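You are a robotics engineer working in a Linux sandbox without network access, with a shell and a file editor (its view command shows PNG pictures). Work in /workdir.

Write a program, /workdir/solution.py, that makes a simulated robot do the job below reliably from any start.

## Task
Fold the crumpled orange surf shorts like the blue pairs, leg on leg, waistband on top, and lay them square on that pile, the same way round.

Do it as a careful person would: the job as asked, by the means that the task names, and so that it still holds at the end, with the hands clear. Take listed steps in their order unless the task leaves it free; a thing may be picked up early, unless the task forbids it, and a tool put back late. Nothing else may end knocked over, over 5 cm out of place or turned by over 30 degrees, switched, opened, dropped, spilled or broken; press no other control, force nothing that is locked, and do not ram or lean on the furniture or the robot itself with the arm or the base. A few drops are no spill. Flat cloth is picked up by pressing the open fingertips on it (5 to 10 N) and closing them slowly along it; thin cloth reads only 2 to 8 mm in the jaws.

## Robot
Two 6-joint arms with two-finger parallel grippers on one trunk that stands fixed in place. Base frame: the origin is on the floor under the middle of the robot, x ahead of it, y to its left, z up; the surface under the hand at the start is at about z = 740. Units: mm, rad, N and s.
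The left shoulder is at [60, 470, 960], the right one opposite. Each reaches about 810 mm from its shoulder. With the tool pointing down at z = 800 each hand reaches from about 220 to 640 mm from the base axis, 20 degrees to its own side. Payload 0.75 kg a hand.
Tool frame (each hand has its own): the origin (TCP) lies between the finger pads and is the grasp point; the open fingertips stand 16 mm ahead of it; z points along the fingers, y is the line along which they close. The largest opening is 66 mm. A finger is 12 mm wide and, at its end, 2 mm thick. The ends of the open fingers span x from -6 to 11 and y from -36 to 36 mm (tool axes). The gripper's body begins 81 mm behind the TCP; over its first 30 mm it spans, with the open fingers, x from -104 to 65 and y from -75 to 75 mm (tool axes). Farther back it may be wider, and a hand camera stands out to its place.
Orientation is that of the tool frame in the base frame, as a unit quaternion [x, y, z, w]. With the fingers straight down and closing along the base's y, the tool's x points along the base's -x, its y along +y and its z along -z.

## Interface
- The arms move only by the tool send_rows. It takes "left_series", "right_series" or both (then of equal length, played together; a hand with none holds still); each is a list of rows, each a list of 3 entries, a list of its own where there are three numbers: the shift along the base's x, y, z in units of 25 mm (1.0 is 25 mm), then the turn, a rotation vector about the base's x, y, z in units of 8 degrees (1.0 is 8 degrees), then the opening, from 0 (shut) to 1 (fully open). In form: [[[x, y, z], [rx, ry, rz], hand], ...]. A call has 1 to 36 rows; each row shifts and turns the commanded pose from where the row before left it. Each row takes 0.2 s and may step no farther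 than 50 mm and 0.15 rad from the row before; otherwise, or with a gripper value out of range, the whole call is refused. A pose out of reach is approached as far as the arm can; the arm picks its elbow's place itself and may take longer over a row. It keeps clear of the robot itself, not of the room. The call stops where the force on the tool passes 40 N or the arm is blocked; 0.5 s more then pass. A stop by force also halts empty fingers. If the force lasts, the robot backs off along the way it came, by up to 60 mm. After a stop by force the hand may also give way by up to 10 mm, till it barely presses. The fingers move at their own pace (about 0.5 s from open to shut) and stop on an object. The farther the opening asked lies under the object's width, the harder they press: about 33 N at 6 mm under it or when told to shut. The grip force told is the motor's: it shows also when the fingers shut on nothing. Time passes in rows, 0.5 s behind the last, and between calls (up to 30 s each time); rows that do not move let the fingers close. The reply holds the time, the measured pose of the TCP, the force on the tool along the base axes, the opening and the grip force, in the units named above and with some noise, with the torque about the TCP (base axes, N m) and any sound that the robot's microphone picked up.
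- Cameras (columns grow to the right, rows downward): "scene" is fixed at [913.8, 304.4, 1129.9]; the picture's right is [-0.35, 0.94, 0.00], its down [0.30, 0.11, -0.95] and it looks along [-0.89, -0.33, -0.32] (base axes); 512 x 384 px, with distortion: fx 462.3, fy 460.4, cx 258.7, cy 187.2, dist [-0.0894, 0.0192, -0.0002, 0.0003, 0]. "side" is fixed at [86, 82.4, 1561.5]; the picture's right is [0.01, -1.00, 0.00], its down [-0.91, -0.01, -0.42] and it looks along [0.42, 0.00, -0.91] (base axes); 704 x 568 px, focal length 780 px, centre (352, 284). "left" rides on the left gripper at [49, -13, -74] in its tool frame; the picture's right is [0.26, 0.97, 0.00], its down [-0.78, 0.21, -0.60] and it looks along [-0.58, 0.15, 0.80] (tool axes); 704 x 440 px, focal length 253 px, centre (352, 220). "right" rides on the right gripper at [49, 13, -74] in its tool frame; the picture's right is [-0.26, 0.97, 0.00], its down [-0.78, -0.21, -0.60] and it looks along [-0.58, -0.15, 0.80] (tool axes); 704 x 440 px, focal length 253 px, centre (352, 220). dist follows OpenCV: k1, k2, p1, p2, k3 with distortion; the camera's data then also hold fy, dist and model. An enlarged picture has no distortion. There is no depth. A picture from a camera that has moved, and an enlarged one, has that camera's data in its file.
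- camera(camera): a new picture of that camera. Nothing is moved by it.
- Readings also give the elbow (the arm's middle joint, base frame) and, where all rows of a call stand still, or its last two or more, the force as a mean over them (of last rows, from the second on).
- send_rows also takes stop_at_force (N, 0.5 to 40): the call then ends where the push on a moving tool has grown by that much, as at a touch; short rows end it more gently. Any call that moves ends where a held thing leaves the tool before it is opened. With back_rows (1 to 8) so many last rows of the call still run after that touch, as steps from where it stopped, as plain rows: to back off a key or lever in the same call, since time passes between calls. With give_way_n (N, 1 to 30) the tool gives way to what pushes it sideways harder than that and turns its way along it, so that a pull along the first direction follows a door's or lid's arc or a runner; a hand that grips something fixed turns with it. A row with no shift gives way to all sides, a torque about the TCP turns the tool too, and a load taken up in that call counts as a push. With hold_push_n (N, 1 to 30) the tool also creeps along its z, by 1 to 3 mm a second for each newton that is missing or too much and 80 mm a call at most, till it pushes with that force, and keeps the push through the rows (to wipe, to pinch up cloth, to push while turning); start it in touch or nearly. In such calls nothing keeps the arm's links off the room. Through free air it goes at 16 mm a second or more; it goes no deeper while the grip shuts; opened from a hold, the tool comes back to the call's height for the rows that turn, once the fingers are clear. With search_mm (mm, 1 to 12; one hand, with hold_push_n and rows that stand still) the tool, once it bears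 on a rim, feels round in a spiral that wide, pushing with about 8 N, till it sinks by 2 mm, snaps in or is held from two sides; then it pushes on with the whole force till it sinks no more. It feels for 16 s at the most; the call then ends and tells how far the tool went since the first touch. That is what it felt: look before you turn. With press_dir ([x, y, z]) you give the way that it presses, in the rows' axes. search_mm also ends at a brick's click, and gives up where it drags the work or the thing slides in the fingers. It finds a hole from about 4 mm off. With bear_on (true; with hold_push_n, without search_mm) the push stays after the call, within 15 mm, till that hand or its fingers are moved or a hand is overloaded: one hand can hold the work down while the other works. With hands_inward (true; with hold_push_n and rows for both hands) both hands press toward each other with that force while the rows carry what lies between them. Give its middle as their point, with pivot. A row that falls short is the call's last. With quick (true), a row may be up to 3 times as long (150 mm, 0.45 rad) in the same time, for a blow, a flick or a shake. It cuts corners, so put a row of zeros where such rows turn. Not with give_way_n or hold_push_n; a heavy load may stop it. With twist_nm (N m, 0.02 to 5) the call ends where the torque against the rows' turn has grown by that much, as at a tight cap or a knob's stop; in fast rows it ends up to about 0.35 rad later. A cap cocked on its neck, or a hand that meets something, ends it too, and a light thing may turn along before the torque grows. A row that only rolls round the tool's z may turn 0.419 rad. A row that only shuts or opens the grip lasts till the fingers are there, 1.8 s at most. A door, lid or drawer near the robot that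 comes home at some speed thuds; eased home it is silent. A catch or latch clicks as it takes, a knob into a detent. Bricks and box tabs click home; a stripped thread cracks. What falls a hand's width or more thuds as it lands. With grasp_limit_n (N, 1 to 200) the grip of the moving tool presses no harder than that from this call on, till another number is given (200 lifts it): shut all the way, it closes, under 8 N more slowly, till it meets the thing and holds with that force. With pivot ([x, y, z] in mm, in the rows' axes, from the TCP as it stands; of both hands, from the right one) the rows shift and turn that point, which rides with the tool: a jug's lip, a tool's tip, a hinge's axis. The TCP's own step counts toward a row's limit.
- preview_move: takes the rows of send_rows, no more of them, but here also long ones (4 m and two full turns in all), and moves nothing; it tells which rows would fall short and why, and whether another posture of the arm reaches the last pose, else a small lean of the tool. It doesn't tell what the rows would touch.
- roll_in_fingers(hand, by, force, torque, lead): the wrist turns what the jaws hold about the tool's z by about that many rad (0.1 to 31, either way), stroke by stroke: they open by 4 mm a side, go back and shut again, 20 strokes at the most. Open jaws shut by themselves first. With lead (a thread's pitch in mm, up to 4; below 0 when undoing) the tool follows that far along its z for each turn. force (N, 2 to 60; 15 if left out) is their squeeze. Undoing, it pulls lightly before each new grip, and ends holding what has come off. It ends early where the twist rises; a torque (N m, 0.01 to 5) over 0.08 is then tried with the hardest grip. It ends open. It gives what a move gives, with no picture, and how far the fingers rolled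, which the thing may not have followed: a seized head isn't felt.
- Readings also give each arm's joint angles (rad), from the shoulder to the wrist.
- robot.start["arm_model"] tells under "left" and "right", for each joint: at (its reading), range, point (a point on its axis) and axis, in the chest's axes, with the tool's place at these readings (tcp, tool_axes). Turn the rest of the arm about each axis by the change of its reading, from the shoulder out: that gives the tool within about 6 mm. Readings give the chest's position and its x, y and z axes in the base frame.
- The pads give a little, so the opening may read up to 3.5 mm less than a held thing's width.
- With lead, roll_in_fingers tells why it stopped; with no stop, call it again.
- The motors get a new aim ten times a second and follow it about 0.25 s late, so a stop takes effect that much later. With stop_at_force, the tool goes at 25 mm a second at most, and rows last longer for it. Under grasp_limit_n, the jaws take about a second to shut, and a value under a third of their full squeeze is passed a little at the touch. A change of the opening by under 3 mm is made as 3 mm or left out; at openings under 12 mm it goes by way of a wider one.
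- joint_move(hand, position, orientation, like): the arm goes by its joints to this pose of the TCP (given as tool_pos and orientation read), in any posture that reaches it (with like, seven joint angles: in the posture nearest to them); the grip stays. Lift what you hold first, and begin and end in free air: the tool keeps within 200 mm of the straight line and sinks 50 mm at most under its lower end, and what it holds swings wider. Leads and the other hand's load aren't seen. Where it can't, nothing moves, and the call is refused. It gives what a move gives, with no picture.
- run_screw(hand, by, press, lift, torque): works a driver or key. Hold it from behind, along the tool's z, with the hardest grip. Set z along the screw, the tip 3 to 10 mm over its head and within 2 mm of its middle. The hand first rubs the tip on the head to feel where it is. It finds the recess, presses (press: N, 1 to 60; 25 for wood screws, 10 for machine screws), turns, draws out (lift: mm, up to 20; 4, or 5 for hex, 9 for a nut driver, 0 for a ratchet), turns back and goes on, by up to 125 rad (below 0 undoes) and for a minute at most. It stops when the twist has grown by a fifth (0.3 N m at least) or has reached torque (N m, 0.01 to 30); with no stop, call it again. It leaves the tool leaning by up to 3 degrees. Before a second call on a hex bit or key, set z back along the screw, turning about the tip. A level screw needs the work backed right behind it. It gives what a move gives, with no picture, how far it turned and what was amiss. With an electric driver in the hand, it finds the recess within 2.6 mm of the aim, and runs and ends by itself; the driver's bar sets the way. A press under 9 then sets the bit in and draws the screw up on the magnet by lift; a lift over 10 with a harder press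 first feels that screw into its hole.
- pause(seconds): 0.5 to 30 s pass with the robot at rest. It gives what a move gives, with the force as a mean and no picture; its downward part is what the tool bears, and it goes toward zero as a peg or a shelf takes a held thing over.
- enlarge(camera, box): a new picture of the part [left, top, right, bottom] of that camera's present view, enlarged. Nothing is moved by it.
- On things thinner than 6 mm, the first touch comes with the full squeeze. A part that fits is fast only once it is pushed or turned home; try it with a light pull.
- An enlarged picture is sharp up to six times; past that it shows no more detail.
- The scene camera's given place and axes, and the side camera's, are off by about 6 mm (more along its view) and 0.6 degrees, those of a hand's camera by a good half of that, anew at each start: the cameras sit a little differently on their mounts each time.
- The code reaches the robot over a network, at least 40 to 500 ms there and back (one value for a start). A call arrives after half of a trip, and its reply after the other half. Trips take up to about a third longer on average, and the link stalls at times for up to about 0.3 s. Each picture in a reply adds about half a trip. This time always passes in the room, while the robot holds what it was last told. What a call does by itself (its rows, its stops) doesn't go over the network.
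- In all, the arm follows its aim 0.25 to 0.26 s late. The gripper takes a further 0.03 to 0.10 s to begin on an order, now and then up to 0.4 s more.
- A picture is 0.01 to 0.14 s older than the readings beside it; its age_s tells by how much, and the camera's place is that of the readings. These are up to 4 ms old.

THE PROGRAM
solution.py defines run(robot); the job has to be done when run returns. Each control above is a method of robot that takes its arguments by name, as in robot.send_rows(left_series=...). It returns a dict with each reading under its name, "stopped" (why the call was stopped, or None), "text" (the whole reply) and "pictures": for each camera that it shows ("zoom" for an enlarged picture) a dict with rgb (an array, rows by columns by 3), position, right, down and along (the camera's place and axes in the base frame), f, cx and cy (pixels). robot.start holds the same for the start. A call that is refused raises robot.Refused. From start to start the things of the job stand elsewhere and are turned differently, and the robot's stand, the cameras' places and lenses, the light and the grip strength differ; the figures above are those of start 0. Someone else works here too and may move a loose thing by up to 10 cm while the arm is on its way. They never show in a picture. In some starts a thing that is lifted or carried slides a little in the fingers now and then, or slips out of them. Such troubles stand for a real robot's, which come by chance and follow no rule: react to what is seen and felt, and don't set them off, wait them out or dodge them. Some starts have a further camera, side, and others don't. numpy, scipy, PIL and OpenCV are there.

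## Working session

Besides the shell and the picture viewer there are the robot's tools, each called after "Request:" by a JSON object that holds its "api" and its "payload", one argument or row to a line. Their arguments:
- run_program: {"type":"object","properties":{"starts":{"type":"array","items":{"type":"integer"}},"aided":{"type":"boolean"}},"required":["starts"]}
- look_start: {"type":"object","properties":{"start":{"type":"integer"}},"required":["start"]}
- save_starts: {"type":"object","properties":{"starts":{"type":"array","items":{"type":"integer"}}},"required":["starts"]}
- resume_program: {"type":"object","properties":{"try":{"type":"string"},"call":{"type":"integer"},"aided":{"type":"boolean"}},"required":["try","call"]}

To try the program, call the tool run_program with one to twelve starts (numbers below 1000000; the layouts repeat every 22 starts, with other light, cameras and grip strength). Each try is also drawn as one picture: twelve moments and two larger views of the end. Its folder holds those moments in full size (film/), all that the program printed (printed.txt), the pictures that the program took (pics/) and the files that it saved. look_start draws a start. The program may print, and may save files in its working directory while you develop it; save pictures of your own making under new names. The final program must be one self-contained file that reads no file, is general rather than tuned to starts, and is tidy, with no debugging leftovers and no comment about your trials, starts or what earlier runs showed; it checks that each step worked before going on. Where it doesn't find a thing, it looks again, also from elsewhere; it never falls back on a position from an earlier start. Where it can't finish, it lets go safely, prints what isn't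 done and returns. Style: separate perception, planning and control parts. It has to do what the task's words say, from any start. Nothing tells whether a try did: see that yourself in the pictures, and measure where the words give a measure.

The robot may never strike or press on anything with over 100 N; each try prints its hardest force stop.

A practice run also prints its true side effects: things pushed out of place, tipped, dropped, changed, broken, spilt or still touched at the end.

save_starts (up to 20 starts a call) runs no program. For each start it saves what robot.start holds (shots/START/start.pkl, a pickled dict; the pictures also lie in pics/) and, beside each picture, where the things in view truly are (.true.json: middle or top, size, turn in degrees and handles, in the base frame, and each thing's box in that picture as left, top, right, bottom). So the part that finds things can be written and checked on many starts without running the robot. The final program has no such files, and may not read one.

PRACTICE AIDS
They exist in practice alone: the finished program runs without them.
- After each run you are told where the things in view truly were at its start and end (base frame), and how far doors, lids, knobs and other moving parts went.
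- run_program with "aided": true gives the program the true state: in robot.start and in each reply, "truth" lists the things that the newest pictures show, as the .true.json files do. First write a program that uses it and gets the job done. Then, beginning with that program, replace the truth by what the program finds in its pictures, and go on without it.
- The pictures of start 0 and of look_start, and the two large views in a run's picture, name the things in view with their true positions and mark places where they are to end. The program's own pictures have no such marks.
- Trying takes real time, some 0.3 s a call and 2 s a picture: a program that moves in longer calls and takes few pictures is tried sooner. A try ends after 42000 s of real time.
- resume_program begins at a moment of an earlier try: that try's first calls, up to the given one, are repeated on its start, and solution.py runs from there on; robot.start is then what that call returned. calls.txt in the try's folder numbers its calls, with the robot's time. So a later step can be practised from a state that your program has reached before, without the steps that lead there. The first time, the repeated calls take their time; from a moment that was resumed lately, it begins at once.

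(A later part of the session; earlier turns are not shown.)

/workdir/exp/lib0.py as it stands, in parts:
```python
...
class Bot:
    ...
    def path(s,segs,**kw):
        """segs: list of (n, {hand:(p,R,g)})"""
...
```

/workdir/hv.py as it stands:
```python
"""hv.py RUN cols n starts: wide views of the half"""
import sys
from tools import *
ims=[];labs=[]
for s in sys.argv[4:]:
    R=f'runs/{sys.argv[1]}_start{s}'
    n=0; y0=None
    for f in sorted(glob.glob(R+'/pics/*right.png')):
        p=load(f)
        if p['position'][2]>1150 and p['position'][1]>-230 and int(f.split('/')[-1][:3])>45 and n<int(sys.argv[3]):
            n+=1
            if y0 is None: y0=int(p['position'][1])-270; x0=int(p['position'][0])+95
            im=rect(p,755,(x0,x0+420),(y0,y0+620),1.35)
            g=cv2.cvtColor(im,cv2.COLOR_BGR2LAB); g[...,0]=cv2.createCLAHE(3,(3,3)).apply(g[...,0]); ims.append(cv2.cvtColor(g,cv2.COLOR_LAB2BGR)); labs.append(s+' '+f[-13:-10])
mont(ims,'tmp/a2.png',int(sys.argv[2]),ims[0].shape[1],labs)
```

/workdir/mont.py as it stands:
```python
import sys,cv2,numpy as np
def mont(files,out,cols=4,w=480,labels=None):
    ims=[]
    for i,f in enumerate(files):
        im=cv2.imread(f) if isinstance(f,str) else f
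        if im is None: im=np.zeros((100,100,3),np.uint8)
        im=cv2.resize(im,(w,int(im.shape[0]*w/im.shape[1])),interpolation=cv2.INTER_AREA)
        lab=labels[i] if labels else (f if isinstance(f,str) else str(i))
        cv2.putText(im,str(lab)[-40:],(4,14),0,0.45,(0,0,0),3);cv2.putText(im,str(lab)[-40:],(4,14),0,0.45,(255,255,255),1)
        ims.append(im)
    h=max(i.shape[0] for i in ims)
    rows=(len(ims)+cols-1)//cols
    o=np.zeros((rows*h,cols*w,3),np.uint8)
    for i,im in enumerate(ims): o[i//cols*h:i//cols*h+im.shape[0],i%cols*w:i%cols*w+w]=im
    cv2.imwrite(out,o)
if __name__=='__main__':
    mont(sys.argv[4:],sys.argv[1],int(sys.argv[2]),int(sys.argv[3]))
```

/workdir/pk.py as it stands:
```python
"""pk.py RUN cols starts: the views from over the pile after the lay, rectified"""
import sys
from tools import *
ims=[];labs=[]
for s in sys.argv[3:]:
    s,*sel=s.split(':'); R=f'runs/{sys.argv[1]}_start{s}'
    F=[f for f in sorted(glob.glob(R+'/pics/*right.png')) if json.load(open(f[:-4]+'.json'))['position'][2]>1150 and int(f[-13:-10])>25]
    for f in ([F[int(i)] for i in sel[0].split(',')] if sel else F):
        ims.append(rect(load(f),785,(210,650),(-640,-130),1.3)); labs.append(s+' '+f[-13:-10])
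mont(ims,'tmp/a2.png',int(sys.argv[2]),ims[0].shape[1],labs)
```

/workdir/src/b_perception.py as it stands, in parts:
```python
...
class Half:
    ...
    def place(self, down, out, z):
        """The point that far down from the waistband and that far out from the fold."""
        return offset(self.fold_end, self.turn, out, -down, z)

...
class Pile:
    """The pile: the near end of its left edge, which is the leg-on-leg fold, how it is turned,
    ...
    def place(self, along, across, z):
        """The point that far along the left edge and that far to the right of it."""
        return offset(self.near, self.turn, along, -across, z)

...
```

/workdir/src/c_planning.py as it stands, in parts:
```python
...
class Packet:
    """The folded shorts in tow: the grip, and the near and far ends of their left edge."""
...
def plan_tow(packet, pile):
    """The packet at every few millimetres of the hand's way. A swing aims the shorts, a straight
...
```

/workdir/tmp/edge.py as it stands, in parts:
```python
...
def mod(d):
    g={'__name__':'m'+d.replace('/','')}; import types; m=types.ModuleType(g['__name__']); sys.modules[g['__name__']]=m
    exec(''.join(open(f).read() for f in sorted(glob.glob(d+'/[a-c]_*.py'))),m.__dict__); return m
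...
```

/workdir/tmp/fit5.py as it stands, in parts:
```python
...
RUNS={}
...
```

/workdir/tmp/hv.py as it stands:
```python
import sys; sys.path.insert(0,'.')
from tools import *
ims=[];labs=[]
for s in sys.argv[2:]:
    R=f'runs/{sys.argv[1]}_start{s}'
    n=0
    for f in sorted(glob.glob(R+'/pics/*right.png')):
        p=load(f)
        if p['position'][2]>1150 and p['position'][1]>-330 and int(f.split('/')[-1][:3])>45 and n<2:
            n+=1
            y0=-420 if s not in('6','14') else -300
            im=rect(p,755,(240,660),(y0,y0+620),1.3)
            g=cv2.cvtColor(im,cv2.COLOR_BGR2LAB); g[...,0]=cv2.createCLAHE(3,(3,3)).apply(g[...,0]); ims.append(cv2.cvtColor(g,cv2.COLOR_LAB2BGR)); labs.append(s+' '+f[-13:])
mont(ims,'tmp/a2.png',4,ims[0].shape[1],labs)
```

Request:
{"api": "run_program", "payload": {
  "starts": [35,41,50,57,44,46,48,54,56,60,61,64],
  "aided": true
}}

```text
start 35: the program ran to its end; ended at 208 s after 139 calls; force stops 0; side effects: none; picture: runs/041_start35/film.png
truly, at the start (base frame, mm): orange surf shorts middle [498.0, 135.0, 767.0], its own corners (two of the hem, then the upper outer ends) [[531.0, 88.0, 741.0], [556.0, 210.0, 741.0], [545.0, 153.0, 753.0], [584.0, 112.0, 741.0]], the middle of its top edge [557.0, 265.0, 774.0], 24% lying open; folded blue shorts middle [486.0, -360.0, 764.0], turned -89.0 degrees; folded blue shorts middle [478.0, -363.0, 748.0], turned -91.0 degrees
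truly, at the end (base frame, mm): orange surf shorts middle [477.0, -340.0, 784.0], its own corners (two of the hem, then the upper outer ends) [[544.0, -483.0, 776.0], [567.0, -493.0, 773.0], [607.0, -400.0, 775.0], [596.0, -420.0, 808.0]], the middle of its top edge [619.0, -247.0, 809.0], 28% lying open
variant 0 2; pile 344 -204 err 3 -1, 3 -4, -2 -10; draw -18 -163; waist True 4.6/30; pinch lean 0 4.6/30 4.3/33; wipe z 762; 
 half t131 turn -5 x 353 gap 360 W -8 192 O 471 300 side 491 | err N -21 19 W 5 25 O 449 256 , 465 243 dW 17 top 799; roll -3.7; pinch lean 14 4.3/33 8.4/20; span 188 4.1/32 7.0/16; laid 6.7/14; 
g 220 101 K 40 -14 t47 N 212 -196 L264; g 224 149 K 38 28 t46 N 212 -150 L236; g 212 194 K 42 58 t41 N 230 -108 L200; g 178 227 K 38 62 t31 N 255 -65 L148; g 128 228 K 33 39 t18 N 274 -41 L104; g 80 220 K 28 20 t8 N 286 -14 L56; g 52 212 K 27 9 t1 N 280 6 L24; g 36 212 K 25 6 t-2 N 277 17 L8; 
 over -7 -5 2 -31 hems 238 true -1 -5 -4 -43 off | O 197 274, O 221 269, W 260 186, W 251 206, N 270 33 top 818 t 188.6; draw -3 -39; 
 over -2 -3 -1 -26 hems 234 true -6 -4 -7 -33 off | O 196 280, O 220 284, W 259 192, W 250 212, N 272 40 top 820 t 197.4; draw -3 -34; 
 over 2 -1 -4 -25 hems 231 true -2 -2 -9 -24 OK | O 195 282, O 218 293, W 259 201, W 248 220, N 274 48 top 822 t 205.9; LET GO; Not done: the shorts lie folded on the pile, but differ from it: width by -29 mm

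start 41: the program ran to its end; ended at 212 s after 150 calls; force stops 0; side effects: none; picture: runs/041_start41/film.png
truly, at the start (base frame, mm): orange surf shorts middle [452.0, 200.0, 767.0], its own corners (two of the hem, then the upper outer ends) [[504.0, 173.0, 741.0], [469.0, 293.0, 741.0], [486.0, 237.0, 753.0], [539.0, 219.0, 741.0]], the middle of its top edge [445.0, 342.0, 773.0], 24% lying open; folded blue shorts middle [436.0, -310.0, 764.0], turned -89.0 degrees; folded blue shorts middle [428.0, -313.0, 748.0], turned -91.0 degrees
truly, at the end (base frame, mm): orange surf shorts middle [416.0, -291.0, 782.0], its own corners (two of the hem, then the upper outer ends) [[445.0, -458.0, 777.0], [482.0, -441.0, 774.0], [575.0, -336.0, 778.0], [568.0, -337.0, 809.0]], the middle of its top edge [566.0, -165.0, 803.0], 32% lying open
variant 0 2; pile 294 -154 err 4 7, 4 8, 6 -4; draw 0 -118; waist True 4.0/28; pinch lean 8 4.0/28 4.3/33; wipe z 762; draw 0 57; 
 half t113 turn -1 x 292 gap 382 W 2 187 O 456 291 side 465 | err N -7 8 W 6 8 O 457 257 , 463 222 dW 19 top 807; wipe z 762; 
 half t136 turn -0 x 296 gap 372 W 6 189 O 460 293 side 466 | err N -10 4 W 6 8 O 462 260 , 479 228 dW 16 top 802; wipe z 762; 
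 half t157 turn -0 x 301 gap 365 W 7 189 O 460 293 side 465 | err N -10 4 W 6 7 O 464 261 , 480 223 dW 16 top 803; roll 1.0; pinch lean 12 10.5/32 7.1/16; span 183 4.3/10 6.8/14; laid 6.8/13; 
g 216 97 K 27 -17 t52 N 195 -229 L348; g 221 145 K 28 21 t52 N 197 -194 L292; g 227 198 K 39 77 t54 N 198 -141 L248; g 206 236 K 36 98 t48 N 216 -104 L204; g 159 248 K 22 82 t36 N 247 -80 L152; g 107 247 K 12 59 t23 N 267 -52 L100; g 59 234 K 5 32 t12 N 287 -28 L52; g 33 226 K 1 23 t7 N 286 -11 L28; g 11 221 K -5 14 t2 N 278 4 L4; 
 over 9 8 2 2 hems 198 true 12 -0 -5 -11 OK | O 145 306, O 183 289, W 278 186, W 271 187, N 272 15 top 816 t 211.1; The shorts lie folded on the pile.

start 50: the program ran to its end; ended at 180 s after 134 calls; force stops 0; side effects: none; picture: runs/041_start50/film.png
truly, at the start (base frame, mm): orange surf shorts middle [447.0, 39.0, 767.0], its own corners (two of the hem, then the upper outer ends) [[496.0, 9.0, 741.0], [471.0, 130.0, 741.0], [483.0, 74.0, 753.0], [535.0, 52.0, 741.0]], the middle of its top edge [449.0, 181.0, 773.0], 24% lying open; folded blue shorts middle [436.0, -410.0, 764.0], turned -89.0 degrees; folded blue shorts middle [428.0, -413.0, 748.0], turned -91.0 degrees
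truly, at the end (base frame, mm): orange surf shorts middle [385.0, -390.0, 781.0], its own corners (two of the hem, then the upper outer ends) [[472.0, -526.0, 777.0], [507.0, -510.0, 783.0], [524.0, -442.0, 779.0], [521.0, -431.0, 811.0]], the middle of its top edge [510.0, -265.0, 797.0], 29% lying open
variant 0 2; pile 294 -254 err -5 1, -6 12, 10 -6; waist True 4.7/32; pinch lean 0 4.7/31 6.1/17; wipe z 762; draw 0 46; 
 half t116 turn -2 x 287 gap 390 W -4 188 O 458 292 side 473 | err N -16 18 W 7 18 O 455 255 , 474 235 dW 14 top 806; roll 2.2; pinch lean 2 7.2/7 10.8/33; span 176 4.0/32 6.5/20; laid 6.5/20; 
g 208 95 K 24 -20 t50 N 188 -213 L248; g 204 140 K 19 16 t49 N 184 -176 L204; g 171 176 K 8 27 t40 N 201 -136 L160; g 129 207 K -2 41 t31 N 216 -90 L120; g 80 223 K -20 45 t22 N 227 -54 L80; g 32 224 K -34 33 t12 N 228 -25 L40; g 11 219 K -39 25 t8 N 222 -13 L20; g -5 213 K -41 18 t5 N 216 -6 L8; 
 over 43 -35 9 -25 hems 189 true 34 -49 -8 -31 off | O 173 270, O 207 250, W 229 185, W 226 174, N 214 8 top 818 t 169.3; draw -1 -33; 
 over 45 -39 2 -24 hems 217 true 36 -52 -15 -29 off | O 173 275, O 208 260, W 226 192, W 224 181, N 216 15 top 817 t 177.5; LET GO; Not done: the shorts lie folded on the pile, but differ from it: near edge by 45 mm, far edge by -39 mm

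start 57: the program ran to its end; ended at 188 s after 130 calls; force stops 0; side effects: none; picture: runs/041_start57/film.png
truly, at the start (base frame, mm): orange surf shorts middle [498.0, 135.0, 767.0], its own corners (two of the hem, then the upper outer ends) [[531.0, 88.0, 741.0], [556.0, 210.0, 741.0], [545.0, 153.0, 753.0], [584.0, 112.0, 741.0]], the middle of its top edge [557.0, 265.0, 774.0], 24% lying open; folded blue shorts middle [486.0, -360.0, 764.0], turned -89.0 degrees; folded blue shorts middle [478.0, -363.0, 748.0], turned -91.0 degrees
truly, at the end (base frame, mm): orange surf shorts middle [474.0, -282.0, 771.0], its own corners (two of the hem, then the upper outer ends) [[447.0, -518.0, 769.0], [530.0, -23.0, 741.0], [641.0, -127.0, 750.0], [541.0, -487.0, 789.0]], the middle of its top edge [599.0, -315.0, 776.0], 46% lying open
variant 0 2; pile 344 -204 err 6 0, 6 -4, 0 -9; draw -21 -162; waist True 4.8/23; pinch lean 2 4.8/23 4.4/24; wipe z 762; 
 half t125 turn -3 x 353 gap 371 W -7 191 O 464 296 side 482 | err N -12 14 W 11 29 O 442 238 , 501 209 dW 29 top 798; roll -4.3; pinch lean 30 4.4/24 7.5/18; span 201 4.1/24 6.1/14; laid 4.1/23; 
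g 228 110 K 40 -47 t54 N 184 -246 L340; g 222 152 K 38 -12 t60 N 174 -246 L300; g 186 183 K 31 -5 t59 N 171 -241 L252; g 173 224 K 30 49 t64 N 162 -221 L232; g 132 256 K 28 78 t55 N 169 -210 L184; g 84 269 K 24 74 t42 N 178 -205 L128; g 30 265 K 17 64 t29 N 192 -202 L76; g -11 253 K 16 55 t17 N 224 -178 L32; g -33 243 K 14 50 t11 N 247 -147 L4; 
 over 51 -14 179 12 hems 113 true 75 20 202 19 off | O 97 315, O 189 -179, W 298 -73, W 192 285, N 253 114 top 820 t 186.2; LET GO; Not done: the shorts lie folded on the pile, but differ from it: near edge by 51 mm, left edge by 179 mm, length by 37 mm, width by 191 mm

start 44: the program ran to its end; ended at 166 s after 121 calls; force stops 0; side effects: none; picture: runs/041_start44/film.png
truly, at the start (base frame, mm): orange surf shorts middle [443.0, 123.0, 767.0], its own corners (two of the hem, then the upper outer ends) [[492.0, 92.0, 741.0], [467.0, 214.0, 741.0], [479.0, 158.0, 753.0], [531.0, 136.0, 741.0]], the middle of its top edge [446.0, 265.0, 773.0], 24% lying open; folded blue shorts middle [436.0, -410.0, 764.0], turned -89.0 degrees; folded blue shorts middle [428.0, -413.0, 748.0], turned -91.0 degrees
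truly, at the end (base frame, mm): orange surf shorts middle [393.0, -389.0, 782.0], its own corners (two of the hem, then the upper outer ends) [[484.0, -547.0, 773.0], [490.0, -538.0, 792.0], [528.0, -433.0, 776.0], [519.0, -435.0, 811.0]], the middle of its top edge [520.0, -266.0, 803.0], 29% lying open
variant 0 2; pile 294 -254 err -1 1, -1 1, -1 3; waist True 4.3/22; pinch lean 6 4.3/22 4.0/25; wipe z 762; draw 0 50; 
 half t102 turn -4 x 297 gap 389 W -5 183 O 468 298 side 487 | err N -16 12 W 3 9 O 469 282 , 454 265 dW 16 top 802; roll -1.3; pinch lean 1 12.6/25 13.0/26; span 181 12.2/23 7.2/11; laid 6.8/10; 
g 215 106 K 28 -14 t49 N 189 -202 L244; g 206 148 K 31 10 t46 N 202 -164 L204; g 176 186 K 25 26 t37 N 222 -121 L152; g 131 213 K 14 30 t26 N 241 -81 L108; g 80 227 K -2 31 t17 N 249 -46 L68; g 41 227 K -15 23 t10 N 246 -22 L36; g 18 226 K -21 18 t6 N 236 -9 L16; g 5 223 K -25 16 t4 N 227 -0 L8; 
 over 26 -41 7 -18 hems 216 true 20 -45 -11 -22 off | O 185 295, O 191 275, W 233 178, W 223 180, N 225 11 top 819 t 155.6; draw -2 -26; 
 over 26 -44 4 -18 hems 209 true 20 -47 -12 -22 off | O 185 295, O 191 286, W 231 182, W 222 184, N 226 15 top 818 t 163.7; LET GO; Not done: the shorts lie folded on the pile, but differ from it: near edge by 26 mm, far edge by -44 mm

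start 46: the program ran to its end; ended at 167 s after 134 calls; force stops 0; side effects: none; picture: runs/041_start46/film.png
truly, at the start (base frame, mm): orange surf shorts middle [464.0, 117.0, 767.0], its own corners (two of the hem, then the upper outer ends) [[495.0, 68.0, 741.0], [526.0, 189.0, 741.0], [512.0, 132.0, 753.0], [549.0, 90.0, 741.0]], the middle of its top edge [529.0, 244.0, 773.0], 24% lying open; folded blue shorts middle [436.0, -410.0, 764.0], turned -89.0 degrees; folded blue shorts middle [428.0, -413.0, 748.0], turned -91.0 degrees
truly, at the end (base frame, mm): orange surf shorts middle [432.0, -397.0, 784.0], its own corners (two of the hem, then the upper outer ends) [[472.0, -565.0, 773.0], [487.0, -560.0, 785.0], [555.0, -460.0, 775.0], [563.0, -463.0, 805.0]], the middle of its top edge [589.0, -288.0, 792.0], 30% lying open
variant 0 2; pile 294 -254 err 7 -3, 7 -11, -4 -11; draw 0 -122; waist True 4.2/23; pinch lean 0 4.2/22 6.7/21; wipe z 762; draw 0 58; 
 half t115 turn -5 x 301 gap 387 W -2 184 O 476 303 side 492 | err N -7 3 W 4 5 O 468 285 , 461 260 dW 10 top 807; roll -4.7; pinch lean 5 4.6/32 6.7/23; span 188 4.4/32 6.5/22; laid 6.3/21; 
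g 224 94 K 52 -15 t48 N 227 -206 L308; g 226 143 K 57 22 t45 N 238 -161 L256; g 223 193 K 69 69 t44 N 251 -105 L204; g 178 210 K 63 51 t29 N 284 -70 L160; g 128 207 K 60 20 t14 N 303 -42 L100; g 78 194 K 64 -6 t1 N 294 -9 L52; g 56 192 K 62 -9 t-4 N 299 9 L32; g 37 207 K 41 5 t-5 N 304 27 L12; g 32 212 K 36 9 t-5 N 299 33 L4; 
 over -1 13 4 -9 hems 209 true 6 16 -2 -4 off | O 172 313, O 187 308, W 257 210, W 265 213, N 294 38 top 814 t 166.3; The shorts lie folded on the pile.

start 48: the program ran to its end; ended at 191 s after 149 calls; force stops 0; side effects: none; picture: runs/041_start48/film.png
truly, at the start (base frame, mm): orange surf shorts middle [513.0, 61.0, 767.0], its own corners (two of the hem, then the upper outer ends) [[543.0, 11.0, 741.0], [577.0, 130.0, 741.0], [562.0, 75.0, 753.0], [597.0, 31.0, 741.0]], the middle of its top edge [582.0, 186.0, 773.0], 24% lying open; folded blue shorts middle [436.0, -410.0, 764.0], turned -89.0 degrees; folded blue shorts middle [428.0, -413.0, 748.0], turned -91.0 degrees
truly, at the end (base frame, mm): orange surf shorts middle [392.0, -391.0, 783.0], its own corners (two of the hem, then the upper outer ends) [[431.0, -566.0, 774.0], [463.0, -526.0, 785.0], [526.0, -432.0, 773.0], [540.0, -427.0, 812.0]], the middle of its top edge [528.0, -252.0, 795.0], 30% lying open
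variant 0 2; pile 294 -254 err -4 -0, -4 7, 4 -2; draw -22 -72; waist True 3.6/33; pinch lean 0 3.6/33 4.0/33; wipe z 762; draw 0 65; 
 half t102 turn 1 x 263 gap 395 W 13 187 O 456 291 side 455 | err N -10 2 W 2 -4 O 446 276 , 476 246 dW 12 top 806; wipe z 762; 
 half t122 turn 2 x 265 gap 380 W 13 186 O 461 293 side 460 | err N -14 -4 W -1 -4 O 453 275 , 466 236 dW 12 top 799; wipe z 762; 
 half t142 turn 4 x 265 gap 374 W 16 186 O 459 293 side 455 | err N -16 -3 W -1 -3 O 461 276 , 466 223 dW 12 top 800; roll -0.5; pinch lean 0 8.6/27 6.8/25; span 183 8.3/25 6.5/24; laid 6.5/23; 
g 218 103 K 33 -20 t53 N 173 -208 L248; g 205 143 K 26 -5 t47 N 190 -181 L216; g 183 188 K 23 21 t40 N 207 -133 L164; g 140 216 K 19 27 t30 N 227 -94 L120; g 89 234 K 6 32 t21 N 238 -55 L80; g 42 236 K -10 29 t12 N 246 -27 L44; g 20 233 K -16 24 t9 N 236 -14 L24; g 1 226 K -20 18 t5 N 229 -3 L8; 
 over 26 -18 3 8 hems 148 true 20 -35 -1 9 off | O 131 313, O 164 274, W 229 181, W 243 176, N 234 1 top 819 t 189.0; LET GO; Not done: the shorts lie folded on the pile, but differ from it: near edge by 26 mm

start 54: the program ran to its end; ended at 91 s after 78 calls; force stops 0; side effects: none; picture: runs/041_start54/film.png
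truly, at the start (base frame, mm): orange surf shorts middle [464.0, 24.0, 767.0], its own corners (two of the hem, then the upper outer ends) [[505.0, -16.0, 741.0], [507.0, 108.0, 741.0], [507.0, 51.0, 753.0], [553.0, 18.0, 741.0]], the middle of its top edge [498.0, 163.0, 773.0], 24% lying open; folded blue shorts middle [436.0, -410.0, 764.0], turned -89.0 degrees; folded blue shorts middle [428.0, -413.0, 748.0], turned -91.0 degrees
truly, at the end (base frame, mm): orange surf shorts middle [407.0, -120.0, 756.0], its own corners (two of the hem, then the upper outer ends) [[541.0, -337.0, 778.0], [512.0, -361.0, 776.0], [475.0, 107.0, 747.0], [466.0, 110.0, 773.0]], the middle of its top edge [304.0, 110.0, 766.0], 48% lying open; folded blue shorts middle [436.0, -410.0, 764.0], turned -89.0 degrees; folded blue shorts middle [428.0, -413.0, 748.0], turned -91.0 degrees
variant 0 2; pile 294 -254 err 5 -1, 5 -7, -3 -3; waist True 4.2/16; pinch lean 0 3.7/33 4.2/33; wipe z 762; draw 0 56; LET GO; Not done: the shorts do not lie leg on leg

start 56: the program ran to its end; ended at 107 s after 79 calls; force stops 0; side effects: none; picture: runs/041_start56/film.png
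truly, at the start (base frame, mm): orange surf shorts middle [491.0, 3.0, 767.0], its own corners (two of the hem, then the upper outer ends) [[534.0, -34.0, 741.0], [529.0, 90.0, 741.0], [532.0, 32.0, 753.0], [580.0, 2.0, 741.0]], the middle of its top edge [517.0, 144.0, 773.0], 24% lying open; folded blue shorts middle [436.0, -410.0, 764.0], turned -89.0 degrees; folded blue shorts middle [428.0, -413.0, 748.0], turned -91.0 degrees
truly, at the end (base frame, mm): orange surf shorts middle [414.0, -102.0, 755.0], its own corners (two of the hem, then the upper outer ends) [[532.0, -322.0, 777.0], [516.0, -354.0, 786.0], [493.0, 120.0, 745.0], [476.0, 127.0, 773.0]], the middle of its top edge [316.0, 134.0, 763.0], 48% lying open; folded blue shorts middle [436.0, -410.0, 764.0], turned -89.0 degrees; folded blue shorts middle [428.0, -413.0, 748.0], turned -91.0 degrees
variant 0 2; pile 294 -254 err 10 4, 10 -9, -7 -6; waist True 3.1/33; pinch lean 0 3.1/33 6.8/17; wipe z 762; draw 0 75; LET GO; Not done: the shorts do not lie leg on leg

start 60: the program ran to its end; ended at 154 s after 116 calls; force stops 0; side effects: none; picture: runs/041_start60/film.png
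truly, at the start (base frame, mm): orange surf shorts middle [455.0, 94.0, 767.0], its own corners (two of the hem, then the upper outer ends) [[507.0, 70.0, 741.0], [468.0, 187.0, 741.0], [487.0, 133.0, 753.0], [541.0, 117.0, 741.0]], the middle of its top edge [441.0, 236.0, 773.0], 24% lying open; folded blue shorts middle [436.0, -410.0, 764.0], turned -89.0 degrees; folded blue shorts middle [428.0, -413.0, 748.0], turned -91.0 degrees
truly, at the end (base frame, mm): orange surf shorts middle [407.0, -391.0, 782.0], its own corners (two of the hem, then the upper outer ends) [[465.0, -545.0, 773.0], [477.0, -550.0, 787.0], [559.0, -445.0, 781.0], [544.0, -433.0, 809.0]], the middle of its top edge [545.0, -267.0, 803.0], 30% lying open
variant 0 2; pile 294 -254 err 6 -2, 6 -5, 0 -9; waist True 4.1/32; pinch lean 0 4.1/33 6.7/24; wipe z 762; draw 0 69; 
 half t95 turn -3 x 283 gap 382 W 1 189 O 469 299 side 481 | err N -18 3 W 4 -0 O 465 277 , 464 254 dW 14 top 801; roll -4.4; pinch lean 4 6.7/7 7.2/28; span 194 3.2/33 7.0/27; laid 6.7/25; 
g 227 100 K 51 -20 t48 N 227 -214 L312; g 230 149 K 60 19 t46 N 242 -171 L264; g 197 175 K 56 17 t36 N 274 -139 L208; g 146 188 K 53 -2 t20 N 310 -97 L148; g 98 181 K 58 -26 t6 N 318 -55 L96; g 56 198 K 28 -15 t3 N 311 -29 L56; g 32 221 K 1 10 t4 N 280 -10 L28; g 15 227 K -10 16 t2 N 264 5 L8; 
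 over 12 -20 -2 -15 hems 201 true 6 -17 -12 -21 OK | O 166 292, O 178 290, W 261 195, W 247 182, N 250 16 top 814 t 145.9; draw -2 -23; 
 over 13 -17 -2 -13 hems 198 true 6 -17 -12 -16 OK | O 166 293, O 178 298, W 261 195, W 247 182, N 250 16 top 814 t 153.7; The shorts lie folded on the pile.

start 61: the program ran to its end; ended at 145 s after 119 calls; force stops 0; side effects: none; picture: runs/041_start61/film.png
truly, at the start (base frame, mm): orange surf shorts middle [437.0, 127.0, 767.0], its own corners (two of the hem, then the upper outer ends) [[483.0, 91.0, 741.0], [472.0, 215.0, 741.0], [477.0, 157.0, 753.0], [526.0, 129.0, 741.0]], the middle of its top edge [457.0, 268.0, 773.0], 24% lying open; folded blue shorts middle [436.0, -310.0, 764.0], turned -89.0 degrees; folded blue shorts middle [428.0, -313.0, 748.0], turned -91.0 degrees
truly, at the end (base frame, mm): orange surf shorts middle [424.0, -296.0, 783.0], its own corners (two of the hem, then the upper outer ends) [[475.0, -460.0, 774.0], [482.0, -451.0, 788.0], [569.0, -356.0, 776.0], [556.0, -354.0, 808.0]], the middle of its top edge [574.0, -181.0, 789.0], 30% lying open
variant 0 2; pile 294 -154 err -0 -4, -0 -5, -1 -8; waist True 6.6/4; pinch lean 22 6.6/3 5.6/18; wipe z 762; draw 0 67; 
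 half t89 turn -5 x 304 gap 385 W -8 187 O 469 299 side 490 | err N -11 3 W 5 8 O 465 280 , 461 253 dW 14 top 811; roll -2.2; pinch lean 14 3.5/27 7.7/26; span 189 3.1/27 6.6/23; laid 6.6/22; 
g 221 108 K 46 -11 t49 N 218 -207 L304; g 223 158 K 46 34 t49 N 217 -159 L256; g 223 207 K 54 83 t47 N 229 -105 L208; g 176 226 K 45 66 t33 N 265 -76 L160; g 124 225 K 37 37 t19 N 287 -49 L112; g 79 215 K 36 12 t7 N 301 -23 L60; g 45 207 K 36 -3 t-1 N 298 4 L28; g 27 219 K 19 10 t-1 N 283 16 L8; 
 over 3 1 4 -12 hems 210 true 12 1 -2 -10 OK | O 175 307, O 182 291, W 271 206, W 258 203, N 279 30 top 814 t 137.1; draw -1 -20; 
 over 3 2 3 -4 hems 202 true 12 1 -2 -3 OK | O 175 308, O 183 299, W 271 206, W 258 204, N 279 31 top 814 t 144.4; The shorts lie folded on the pile.

start 64: the program ran to its end; ended at 183 s after 130 calls; force stops 0; side effects: none; picture: runs/041_start64/film.png
truly, at the start (base frame, mm): orange surf shorts middle [452.0, 207.0, 767.0], its own corners (two of the hem, then the upper outer ends) [[488.0, 163.0, 741.0], [503.0, 286.0, 741.0], [497.0, 229.0, 753.0], [539.0, 191.0, 741.0]], the middle of its top edge [500.0, 341.0, 773.0], 24% lying open; folded blue shorts middle [436.0, -310.0, 764.0], turned -89.0 degrees; folded blue shorts middle [428.0, -313.0, 748.0], turned -91.0 degrees
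truly, at the end (base frame, mm): orange surf shorts middle [420.0, -288.0, 783.0], its own corners (two of the hem, then the upper outer ends) [[470.0, -447.0, 783.0], [516.0, -415.0, 783.0], [569.0, -338.0, 774.0], [562.0, -346.0, 810.0]], the middle of its top edge [565.0, -170.0, 805.0], 31% lying open
variant 0 2; pile 294 -154 err 3 -2, 3 -1, 4 -10; draw 12 -192; waist True 4.6/27; pinch lean 0 4.6/28 4.4/27; wipe z 762; draw 0 57; 
 half t118 turn -1 x 276 gap 386 W 0 183 O 459 293 side 472 | err N -9 4 W -1 10 O 452 258 , 481 241 dW 9 top 810; roll -1.6; pinch lean 14 8.9/27 10.8/25; span 191 7.8/24 10.4/24; laid 5.1/28; 
g 221 107 K 38 -6 t49 N 210 -202 L324; g 224 155 K 36 33 t48 N 209 -161 L272; g 227 206 K 44 88 t50 N 209 -111 L236; g 203 240 K 37 103 t43 N 226 -76 L188; g 152 247 K 25 81 t31 N 256 -58 L140; g 102 239 K 16 54 t20 N 276 -40 L92; g 54 221 K 10 25 t8 N 287 -14 L40; g 30 212 K 8 14 t3 N 281 0 L16; g 19 212 K 3 9 t1 N 277 7 L8; 
 over 0 2 0 -17 hems 206 true 2 -5 -4 -26 off | O 172 291, O 217 260, W 272 188, W 263 195, N 270 19 top 817 t 174.7; draw -2 -25; 
 over 1 1 -0 -17 hems 206 true 3 -5 -5 -22 OK | O 171 295, O 217 264, W 272 188, W 264 196, N 270 20 top 817 t 182.8; The shorts lie folded on the pile.
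```

```bash
cd /workdir; cat lg2.py; python lg2.py 041 54 60 80; ls runs/041_start54/pics | tail -22 | tr '\n' ' '; python - <<'E'
import sys; sys.path.insert(0,'/workdir'); sys.path.insert(0,'/workdir/tmp')
from tools import *
ims=[];labs=[]
for s in (54,56):
    F=sorted(glob.glob(f'runs/041_start{s}/pics/*.png'))[-8:]
    for f in F: ims.append(cv2.imread(f)); labs.append(f'{s} '+f.split('/')[-1])
mont(ims,'tmp/a1.png',4,400,labs)
from edge import mod
M=mod('src'); pile=M.Pile(np.array([0.,0,764]),0.,np.zeros(3))
import re
for s in (50,44,48,41):
    st=np.array(re.findall(r'g (-?\d+) (-?\d+) K (-?\d+) (-?\d+) t(-?\d+) N (-?\d+) (-?\d+)',open(f'runs/041_start{s}/printed.txt').read()),float)
    old=M.least_squares; res=[]
    def ls(*a,**k): r=old(*a,**k); res.append(r); return r
    M.least_squares=ls
    for q in st[:3]:
        w=M.plan_tow(M.Packet(pile.place(*q[:2],805),pile.place(*q[2:4],0),pile.place(*q[5:7],0)),pile); print(s,q,res[-1].x.round(),res[-1].fun.round(1),res[-1].status)
    M.least_squares=old
E
```

```text
"""lg2.py RUN start from to"""
import sys,json,numpy as np
from scipy.spatial.transform import Rotation as Rot
def tip(d,h): return np.array(d[h+'_tool_pos'])+16*Rot.from_quat(d[h+'_orientation']).as_matrix()[:,2]
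I=lambda v:' '.join('%.0f'%x for x in v)
last=None
for l in open(f'runs/{sys.argv[1]}_start{sys.argv[2]}/log.jsonl'):
    d=json.loads(l); i=d['call']
    if not int(sys.argv[3])<=i<=int(sys.argv[4]): continue
    s=f"{i} {d['tag']} {d.get('time','')}"; show=False
    if 'left_tool_pos' in d and 'aim' in d:
        show=True
        for h in('left','right'): s+=f" | {I(tip(d,h))} aim {I(d['aim'][h][:6])} o{d[h+'_opening']} F {I(d[h+'_force'])}"
    t=[x for x in d.get('truth',[]) if x['name'].startswith('orange')]
    if t and t[0]['own_corners']+[t[0]['neck']]!=last: t=t[0]; last=t['own_corners']+[t['neck']]; show=True; s+=' || '+', '.join(n+' '+I(p) for n,p in zip(['O0','O1','W2','W3','N'],last))+' top %.0f'%t['top_z']
    if show: print(s)
60 cam right  || O0 541 -337 778, O1 512 -361 776, W2 475 107 747, W3 466 110 773, N 304 110 766 top 804
61 move 78.7 | 412 94 806 aim 419 88 819 87 0 -0 o66.0 F -0 -0 -3 | 291 -555 824 aim 296 -562 819 -90 0 0 o66.0 F -3 0 -1
63 move 79.7 | 412 94 806 aim 419 88 819 87 0 -0 o66.0 F -0 -2 -2 | 291 -556 888 aim 296 -562 889 -90 0 0 o66.0 F 0 1 -2
64 move 81.6 | 412 94 807 aim 419 88 819 87 0 -0 o66.0 F -0 -0 -2 | 563 -324 865 aim 567 -325 865 0 0 0 o66.0 F -6 -1 -1
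66 move 82.7 | 412 94 807 aim 419 88 819 87 0 -0 o66.0 F 1 -1 -2 | 590 -373 866 aim 591 -374 865 0 0 0 o66.0 F -8 -2 0
68 move 83.8 | 413 94 808 aim 419 88 819 87 0 -0 o66.0 F -0 -0 -1 | 587 -345 865 aim 588 -348 865 0 0 0 o66.0 F -9 -2 -1
70 move 84.9 | 413 94 808 aim 419 88 819 87 0 -0 o66.0 F 0 -0 -2 | 591 -369 862 aim 590 -373 865 0 0 0 o66.0 F 6 2 1
72 move 86.0 | 413 94 808 aim 419 88 819 87 0 -0 o66.0 F 0 -1 -2 | 586 -346 862 aim 588 -348 865 0 0 0 o66.0 F -6 -1 -1
74 move 88.1 | 492 132 838 aim 497 130 840 0 0 0 o66.0 F -8 5 1 | 586 -346 863 aim 588 -348 865 0 0 0 o66.0 F -6 -1 -0
76 move 89.5 | 311 130 831 aim 312 130 837 0 0 0 o66.0 F 2 -4 -1 | 586 -346 863 aim 588 -348 865 0 0 0 o66.0 F -5 -1 0
78 move 91.0 | 307 136 896 aim 312 130 905 0 0 0 o66.0 F -0 -0 -3 | 586 -346 889 aim 588 -348 905 0 0 0 o66.0 F 0 0 -3
052_left.json 052_left.png 063_left.json 063_left.png 072_right.json 072_right.png 074_right.json 074_right.png 078_right.json 078_right.png 080_right.json 080_right.png 082_right.json 082_right.png 084_right.json 084_right.png 086_right.json 086_right.png 089_left.json 089_left.png 091_left.json 091_left.png 50 [ 208.   95.   24.  -20.   50.  188. -213.] [  0.  40. 199.  44.   4.] [ 0.5 -1.3 -0.2  0.2  0.  -1.5 -1.1] 4
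50 [ 204.  140.   19.   16.   49.  184. -176.] [  0.   5. 197.  44.   1.] [ 0.2 -1.2 -0.   0.1  0.  -1.5 -1.2] 2
50 [ 171.  176.    8.   27.   40.  201. -136.] [  0.   0. 157.  45.   0.] [-0.2 -2.3  0.5 -0.2  0.  -1.4 -1.1] 2
44 [ 215.  106.   28.  -14.   49.  189. -202.] [  0.  38. 200.  46.   5.] [ 0.7 -1.4 -0.3  0.3  0.  -1.4 -1. ] 2
44 [ 206.  148.   31.   10.   46.  202. -164.] [  0.  13. 184.  47.   5.] [ 0.6 -1.3 -0.3  0.3  0.  -1.3 -0.9] 2
44 [ 176.  186.   25.   26.   37.  222. -121.] [  0.   0. 150.  48.   1.] [ 0.5 -1.3 -0.3  0.2  0.  -1.2 -0.9] 2
48 [ 218.  103.   33.  -20.   53.  173. -208.] [  0.  26. 214.  44.   5.] [ 0.4 -1.2 -0.2  0.2  0.  -1.5 -1.1] 2
48 [ 205.  143.   26.   -5.   47.  190. -181.] [  0.  22. 189.  46.   5.] [ 0.3 -1.  -0.1  0.1  0.  -1.3 -0.9] 2
48 [ 183.  188.   23.   21.   40.  207. -133.] [  0.   0. 161.  47.   1.] [ 0.3 -1.2 -0.2  0.2  0.  -1.3 -1. ] 2
41 [ 216.   97.   27.  -17.   52.  195. -229.] [  0. 129. 203.  73.  10.] [-0.4 -0.2  0.2 -0.2  0.   0.4 -0.7] 2
41 [ 221.  145.   28.   21.   52.  197. -194.] [  0.  69. 203.  68.  14.] [-0.7  0.3  0.4 -0.3  0.   0.1 -0.4] 2
41 [ 227.  198.   39.   77.   54.  198. -141.] [  0.  25. 209.  72.  12.] [-0.9  0.5  0.5 -0.5  0.   0.4 -0.6] 2
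```

View /workdir/tmp/a1.png

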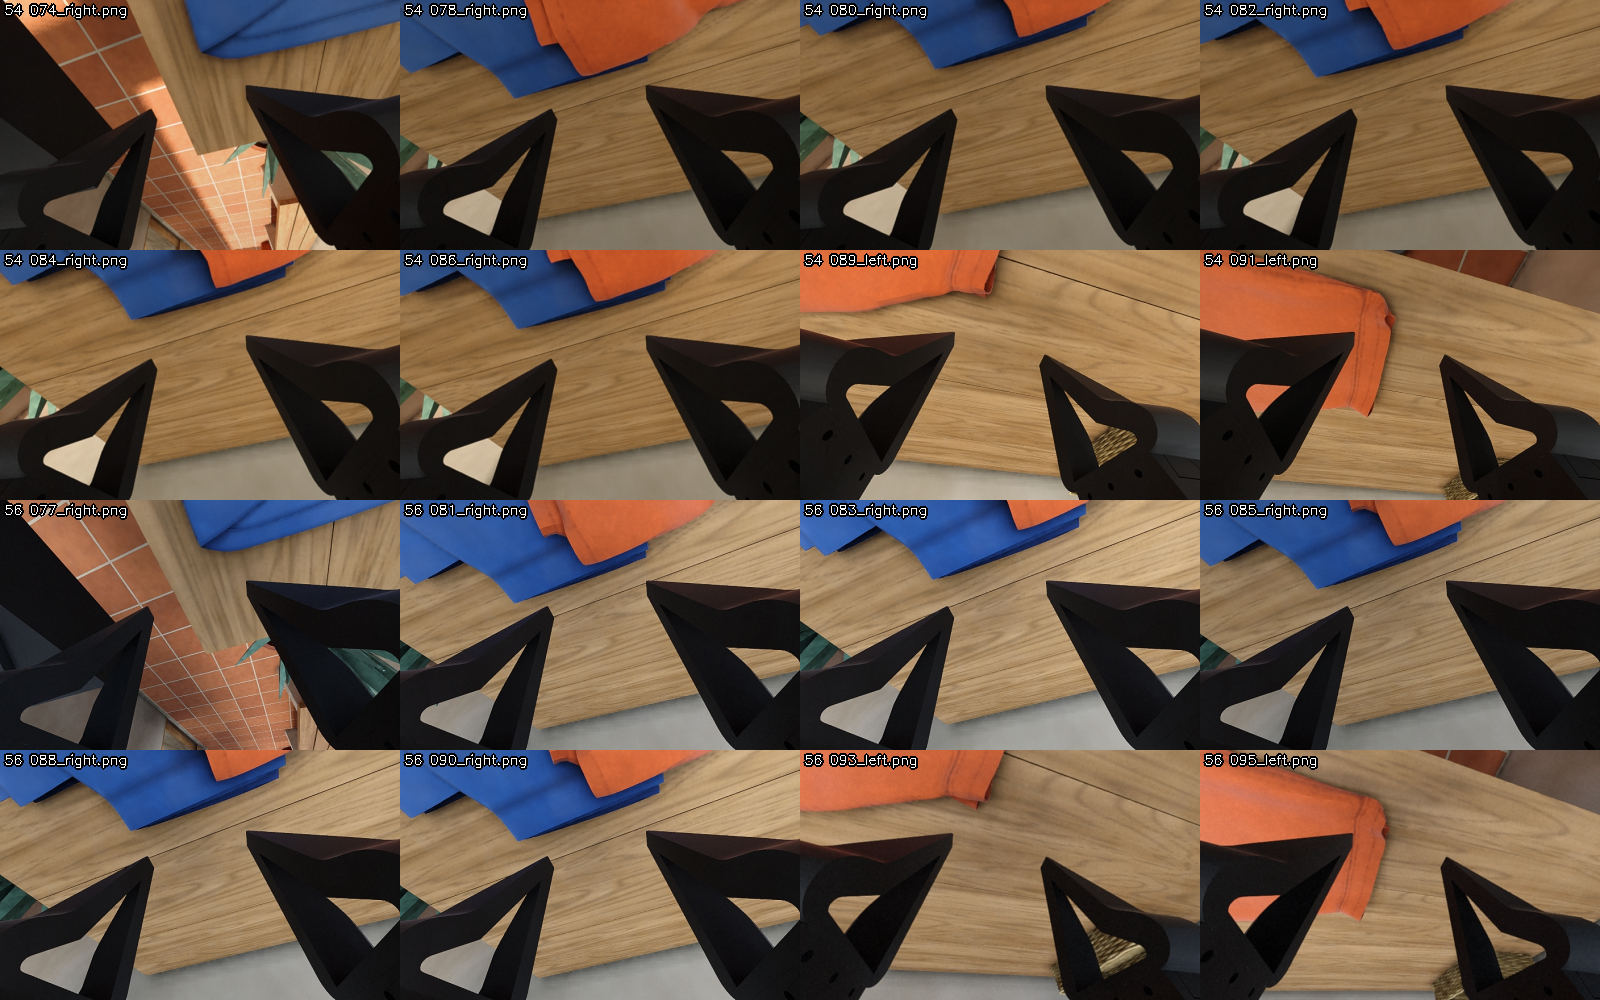

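```bash
cd /workdir && python hv.py 041 4 1 35 41 50 57 44 46 48 54 56 60 61 64; python pk.py 041 4 35:0 41:-1 50:0 57:-1 44:0 46:-1 48:-1 60:-1 61:-1 64:-1 >/dev/null; cp tmp/a2.png tmp/a3.png; python hv.py 041 4 1 35 41 50 57 44 46 48 54 56 60 61 64; python - <<'E'
import sys; sys.path.insert(0,'/workdir'); sys.path.insert(0,'/workdir/tmp'); sys.argv=['x','runs/039_start*','runs/04[01]_start*']
import fit5, numpy as np
F=fit5.F; rows=[]
for R,st in fit5.RUNS.items():
    if R in('039_start30','041_start57'): continue
    for i,(a,b) in enumerate(zip(st,st[1:])):
        t=(a[2]+b[2])/2; u=F(t)@(b[0]-a[0]); l=np.linalg.norm(u)
        if l>22: rows.append((np.degrees(np.arctan2(u[1],-u[0])),l,np.radians(b[2]-a[2])*226/l,i,t,*((F(b[2])@(b[0]-b[1])-F(a[2])@(a[0]-a[1]))/l)))
rows=np.array(rows)
for name,sel in (('first',rows[:,3]==0),('early',(rows[:,3]>0)&(rows[:,4]>=30)),('late',(rows[:,3]>0)&(rows[:,4]<30))):
    for lo in range(-50,90,10):
        r=rows[sel&(rows[:,0]>=lo)&(rows[:,0]<lo+10)]
        if len(r): print(name,'phi %4.0f n %2d t %3.0f  rot %5.2f  sd %.2f  drift %5.2f %5.2f'%(r[:,0].mean(),len(r),r[:,4].mean(),r[:,2].mean(),r[:,2].std(),*r[:,5:].mean(0)))
E
```

```text
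first phi  -12 n  1 t  38  rot -1.15  sd 0.00  drift  0.10  0.10
first phi   17 n  2 t  47  rot -0.27  sd 0.27  drift -0.47  0.06
first phi   23 n  3 t  46  rot -0.52  sd 0.10  drift -0.03  0.16
first phi   33 n  5 t  47  rot -0.28  sd 0.11  drift -0.12  0.06
first phi   45 n 14 t  49  rot -0.07  sd 0.12  drift -0.05  0.17
first phi   53 n  7 t  50  rot  0.08  sd 0.19  drift -0.14  0.19
early phi  -35 n  8 t  45  rot -1.04  sd 0.08  drift  0.02 -0.06
early phi  -27 n  8 t  41  rot -1.00  sd 0.06  drift -0.02 -0.08
early phi  -16 n 10 t  36  rot -1.09  sd 0.06  drift  0.02 -0.07
early phi   -5 n  6 t  39  rot -0.94  sd 0.13  drift -0.03 -0.05
early phi    5 n  7 t  39  rot -0.76  sd 0.08  drift -0.01 -0.08
early phi   15 n 11 t  43  rot -0.60  sd 0.14  drift -0.02 -0.07
early phi   23 n  7 t  43  rot -0.48  sd 0.11  drift -0.02 -0.03
early phi   33 n  4 t  46  rot -0.33  sd 0.13  drift  0.01 -0.08
early phi   45 n 12 t  52  rot  0.08  sd 0.16  drift -0.07 -0.09
early phi   55 n  6 t  51  rot  0.27  sd 0.15  drift -0.09 -0.06
early phi   64 n  2 t  45  rot  0.11  sd 0.03  drift -0.04  0.04
early phi   71 n  1 t  68  rot  0.53  sd 0.00  drift  0.07 -0.01
late phi  -41 n  1 t   8  rot -0.98  sd 0.00  drift  0.02 -0.08
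late phi  -34 n 23 t  18  rot -0.98  sd 0.07  drift -0.05 -0.03
late phi  -25 n 31 t  14  rot -0.99  sd 0.11  drift -0.06 -0.03
late phi  -15 n 13 t  14  rot -0.90  sd 0.21  drift -0.03 -0.00
late phi   -6 n 10 t  14  rot -0.87  sd 0.18  drift -0.04 -0.07
late phi   16 n  2 t   2  rot -0.47  sd 0.20  drift -0.05  0.12
late phi   27 n  2 t  29  rot -0.62  sd 0.09  drift -0.02  0.04
late phi   44 n  5 t  -1  rot -0.01  sd 0.09  drift  0.05  0.01
```

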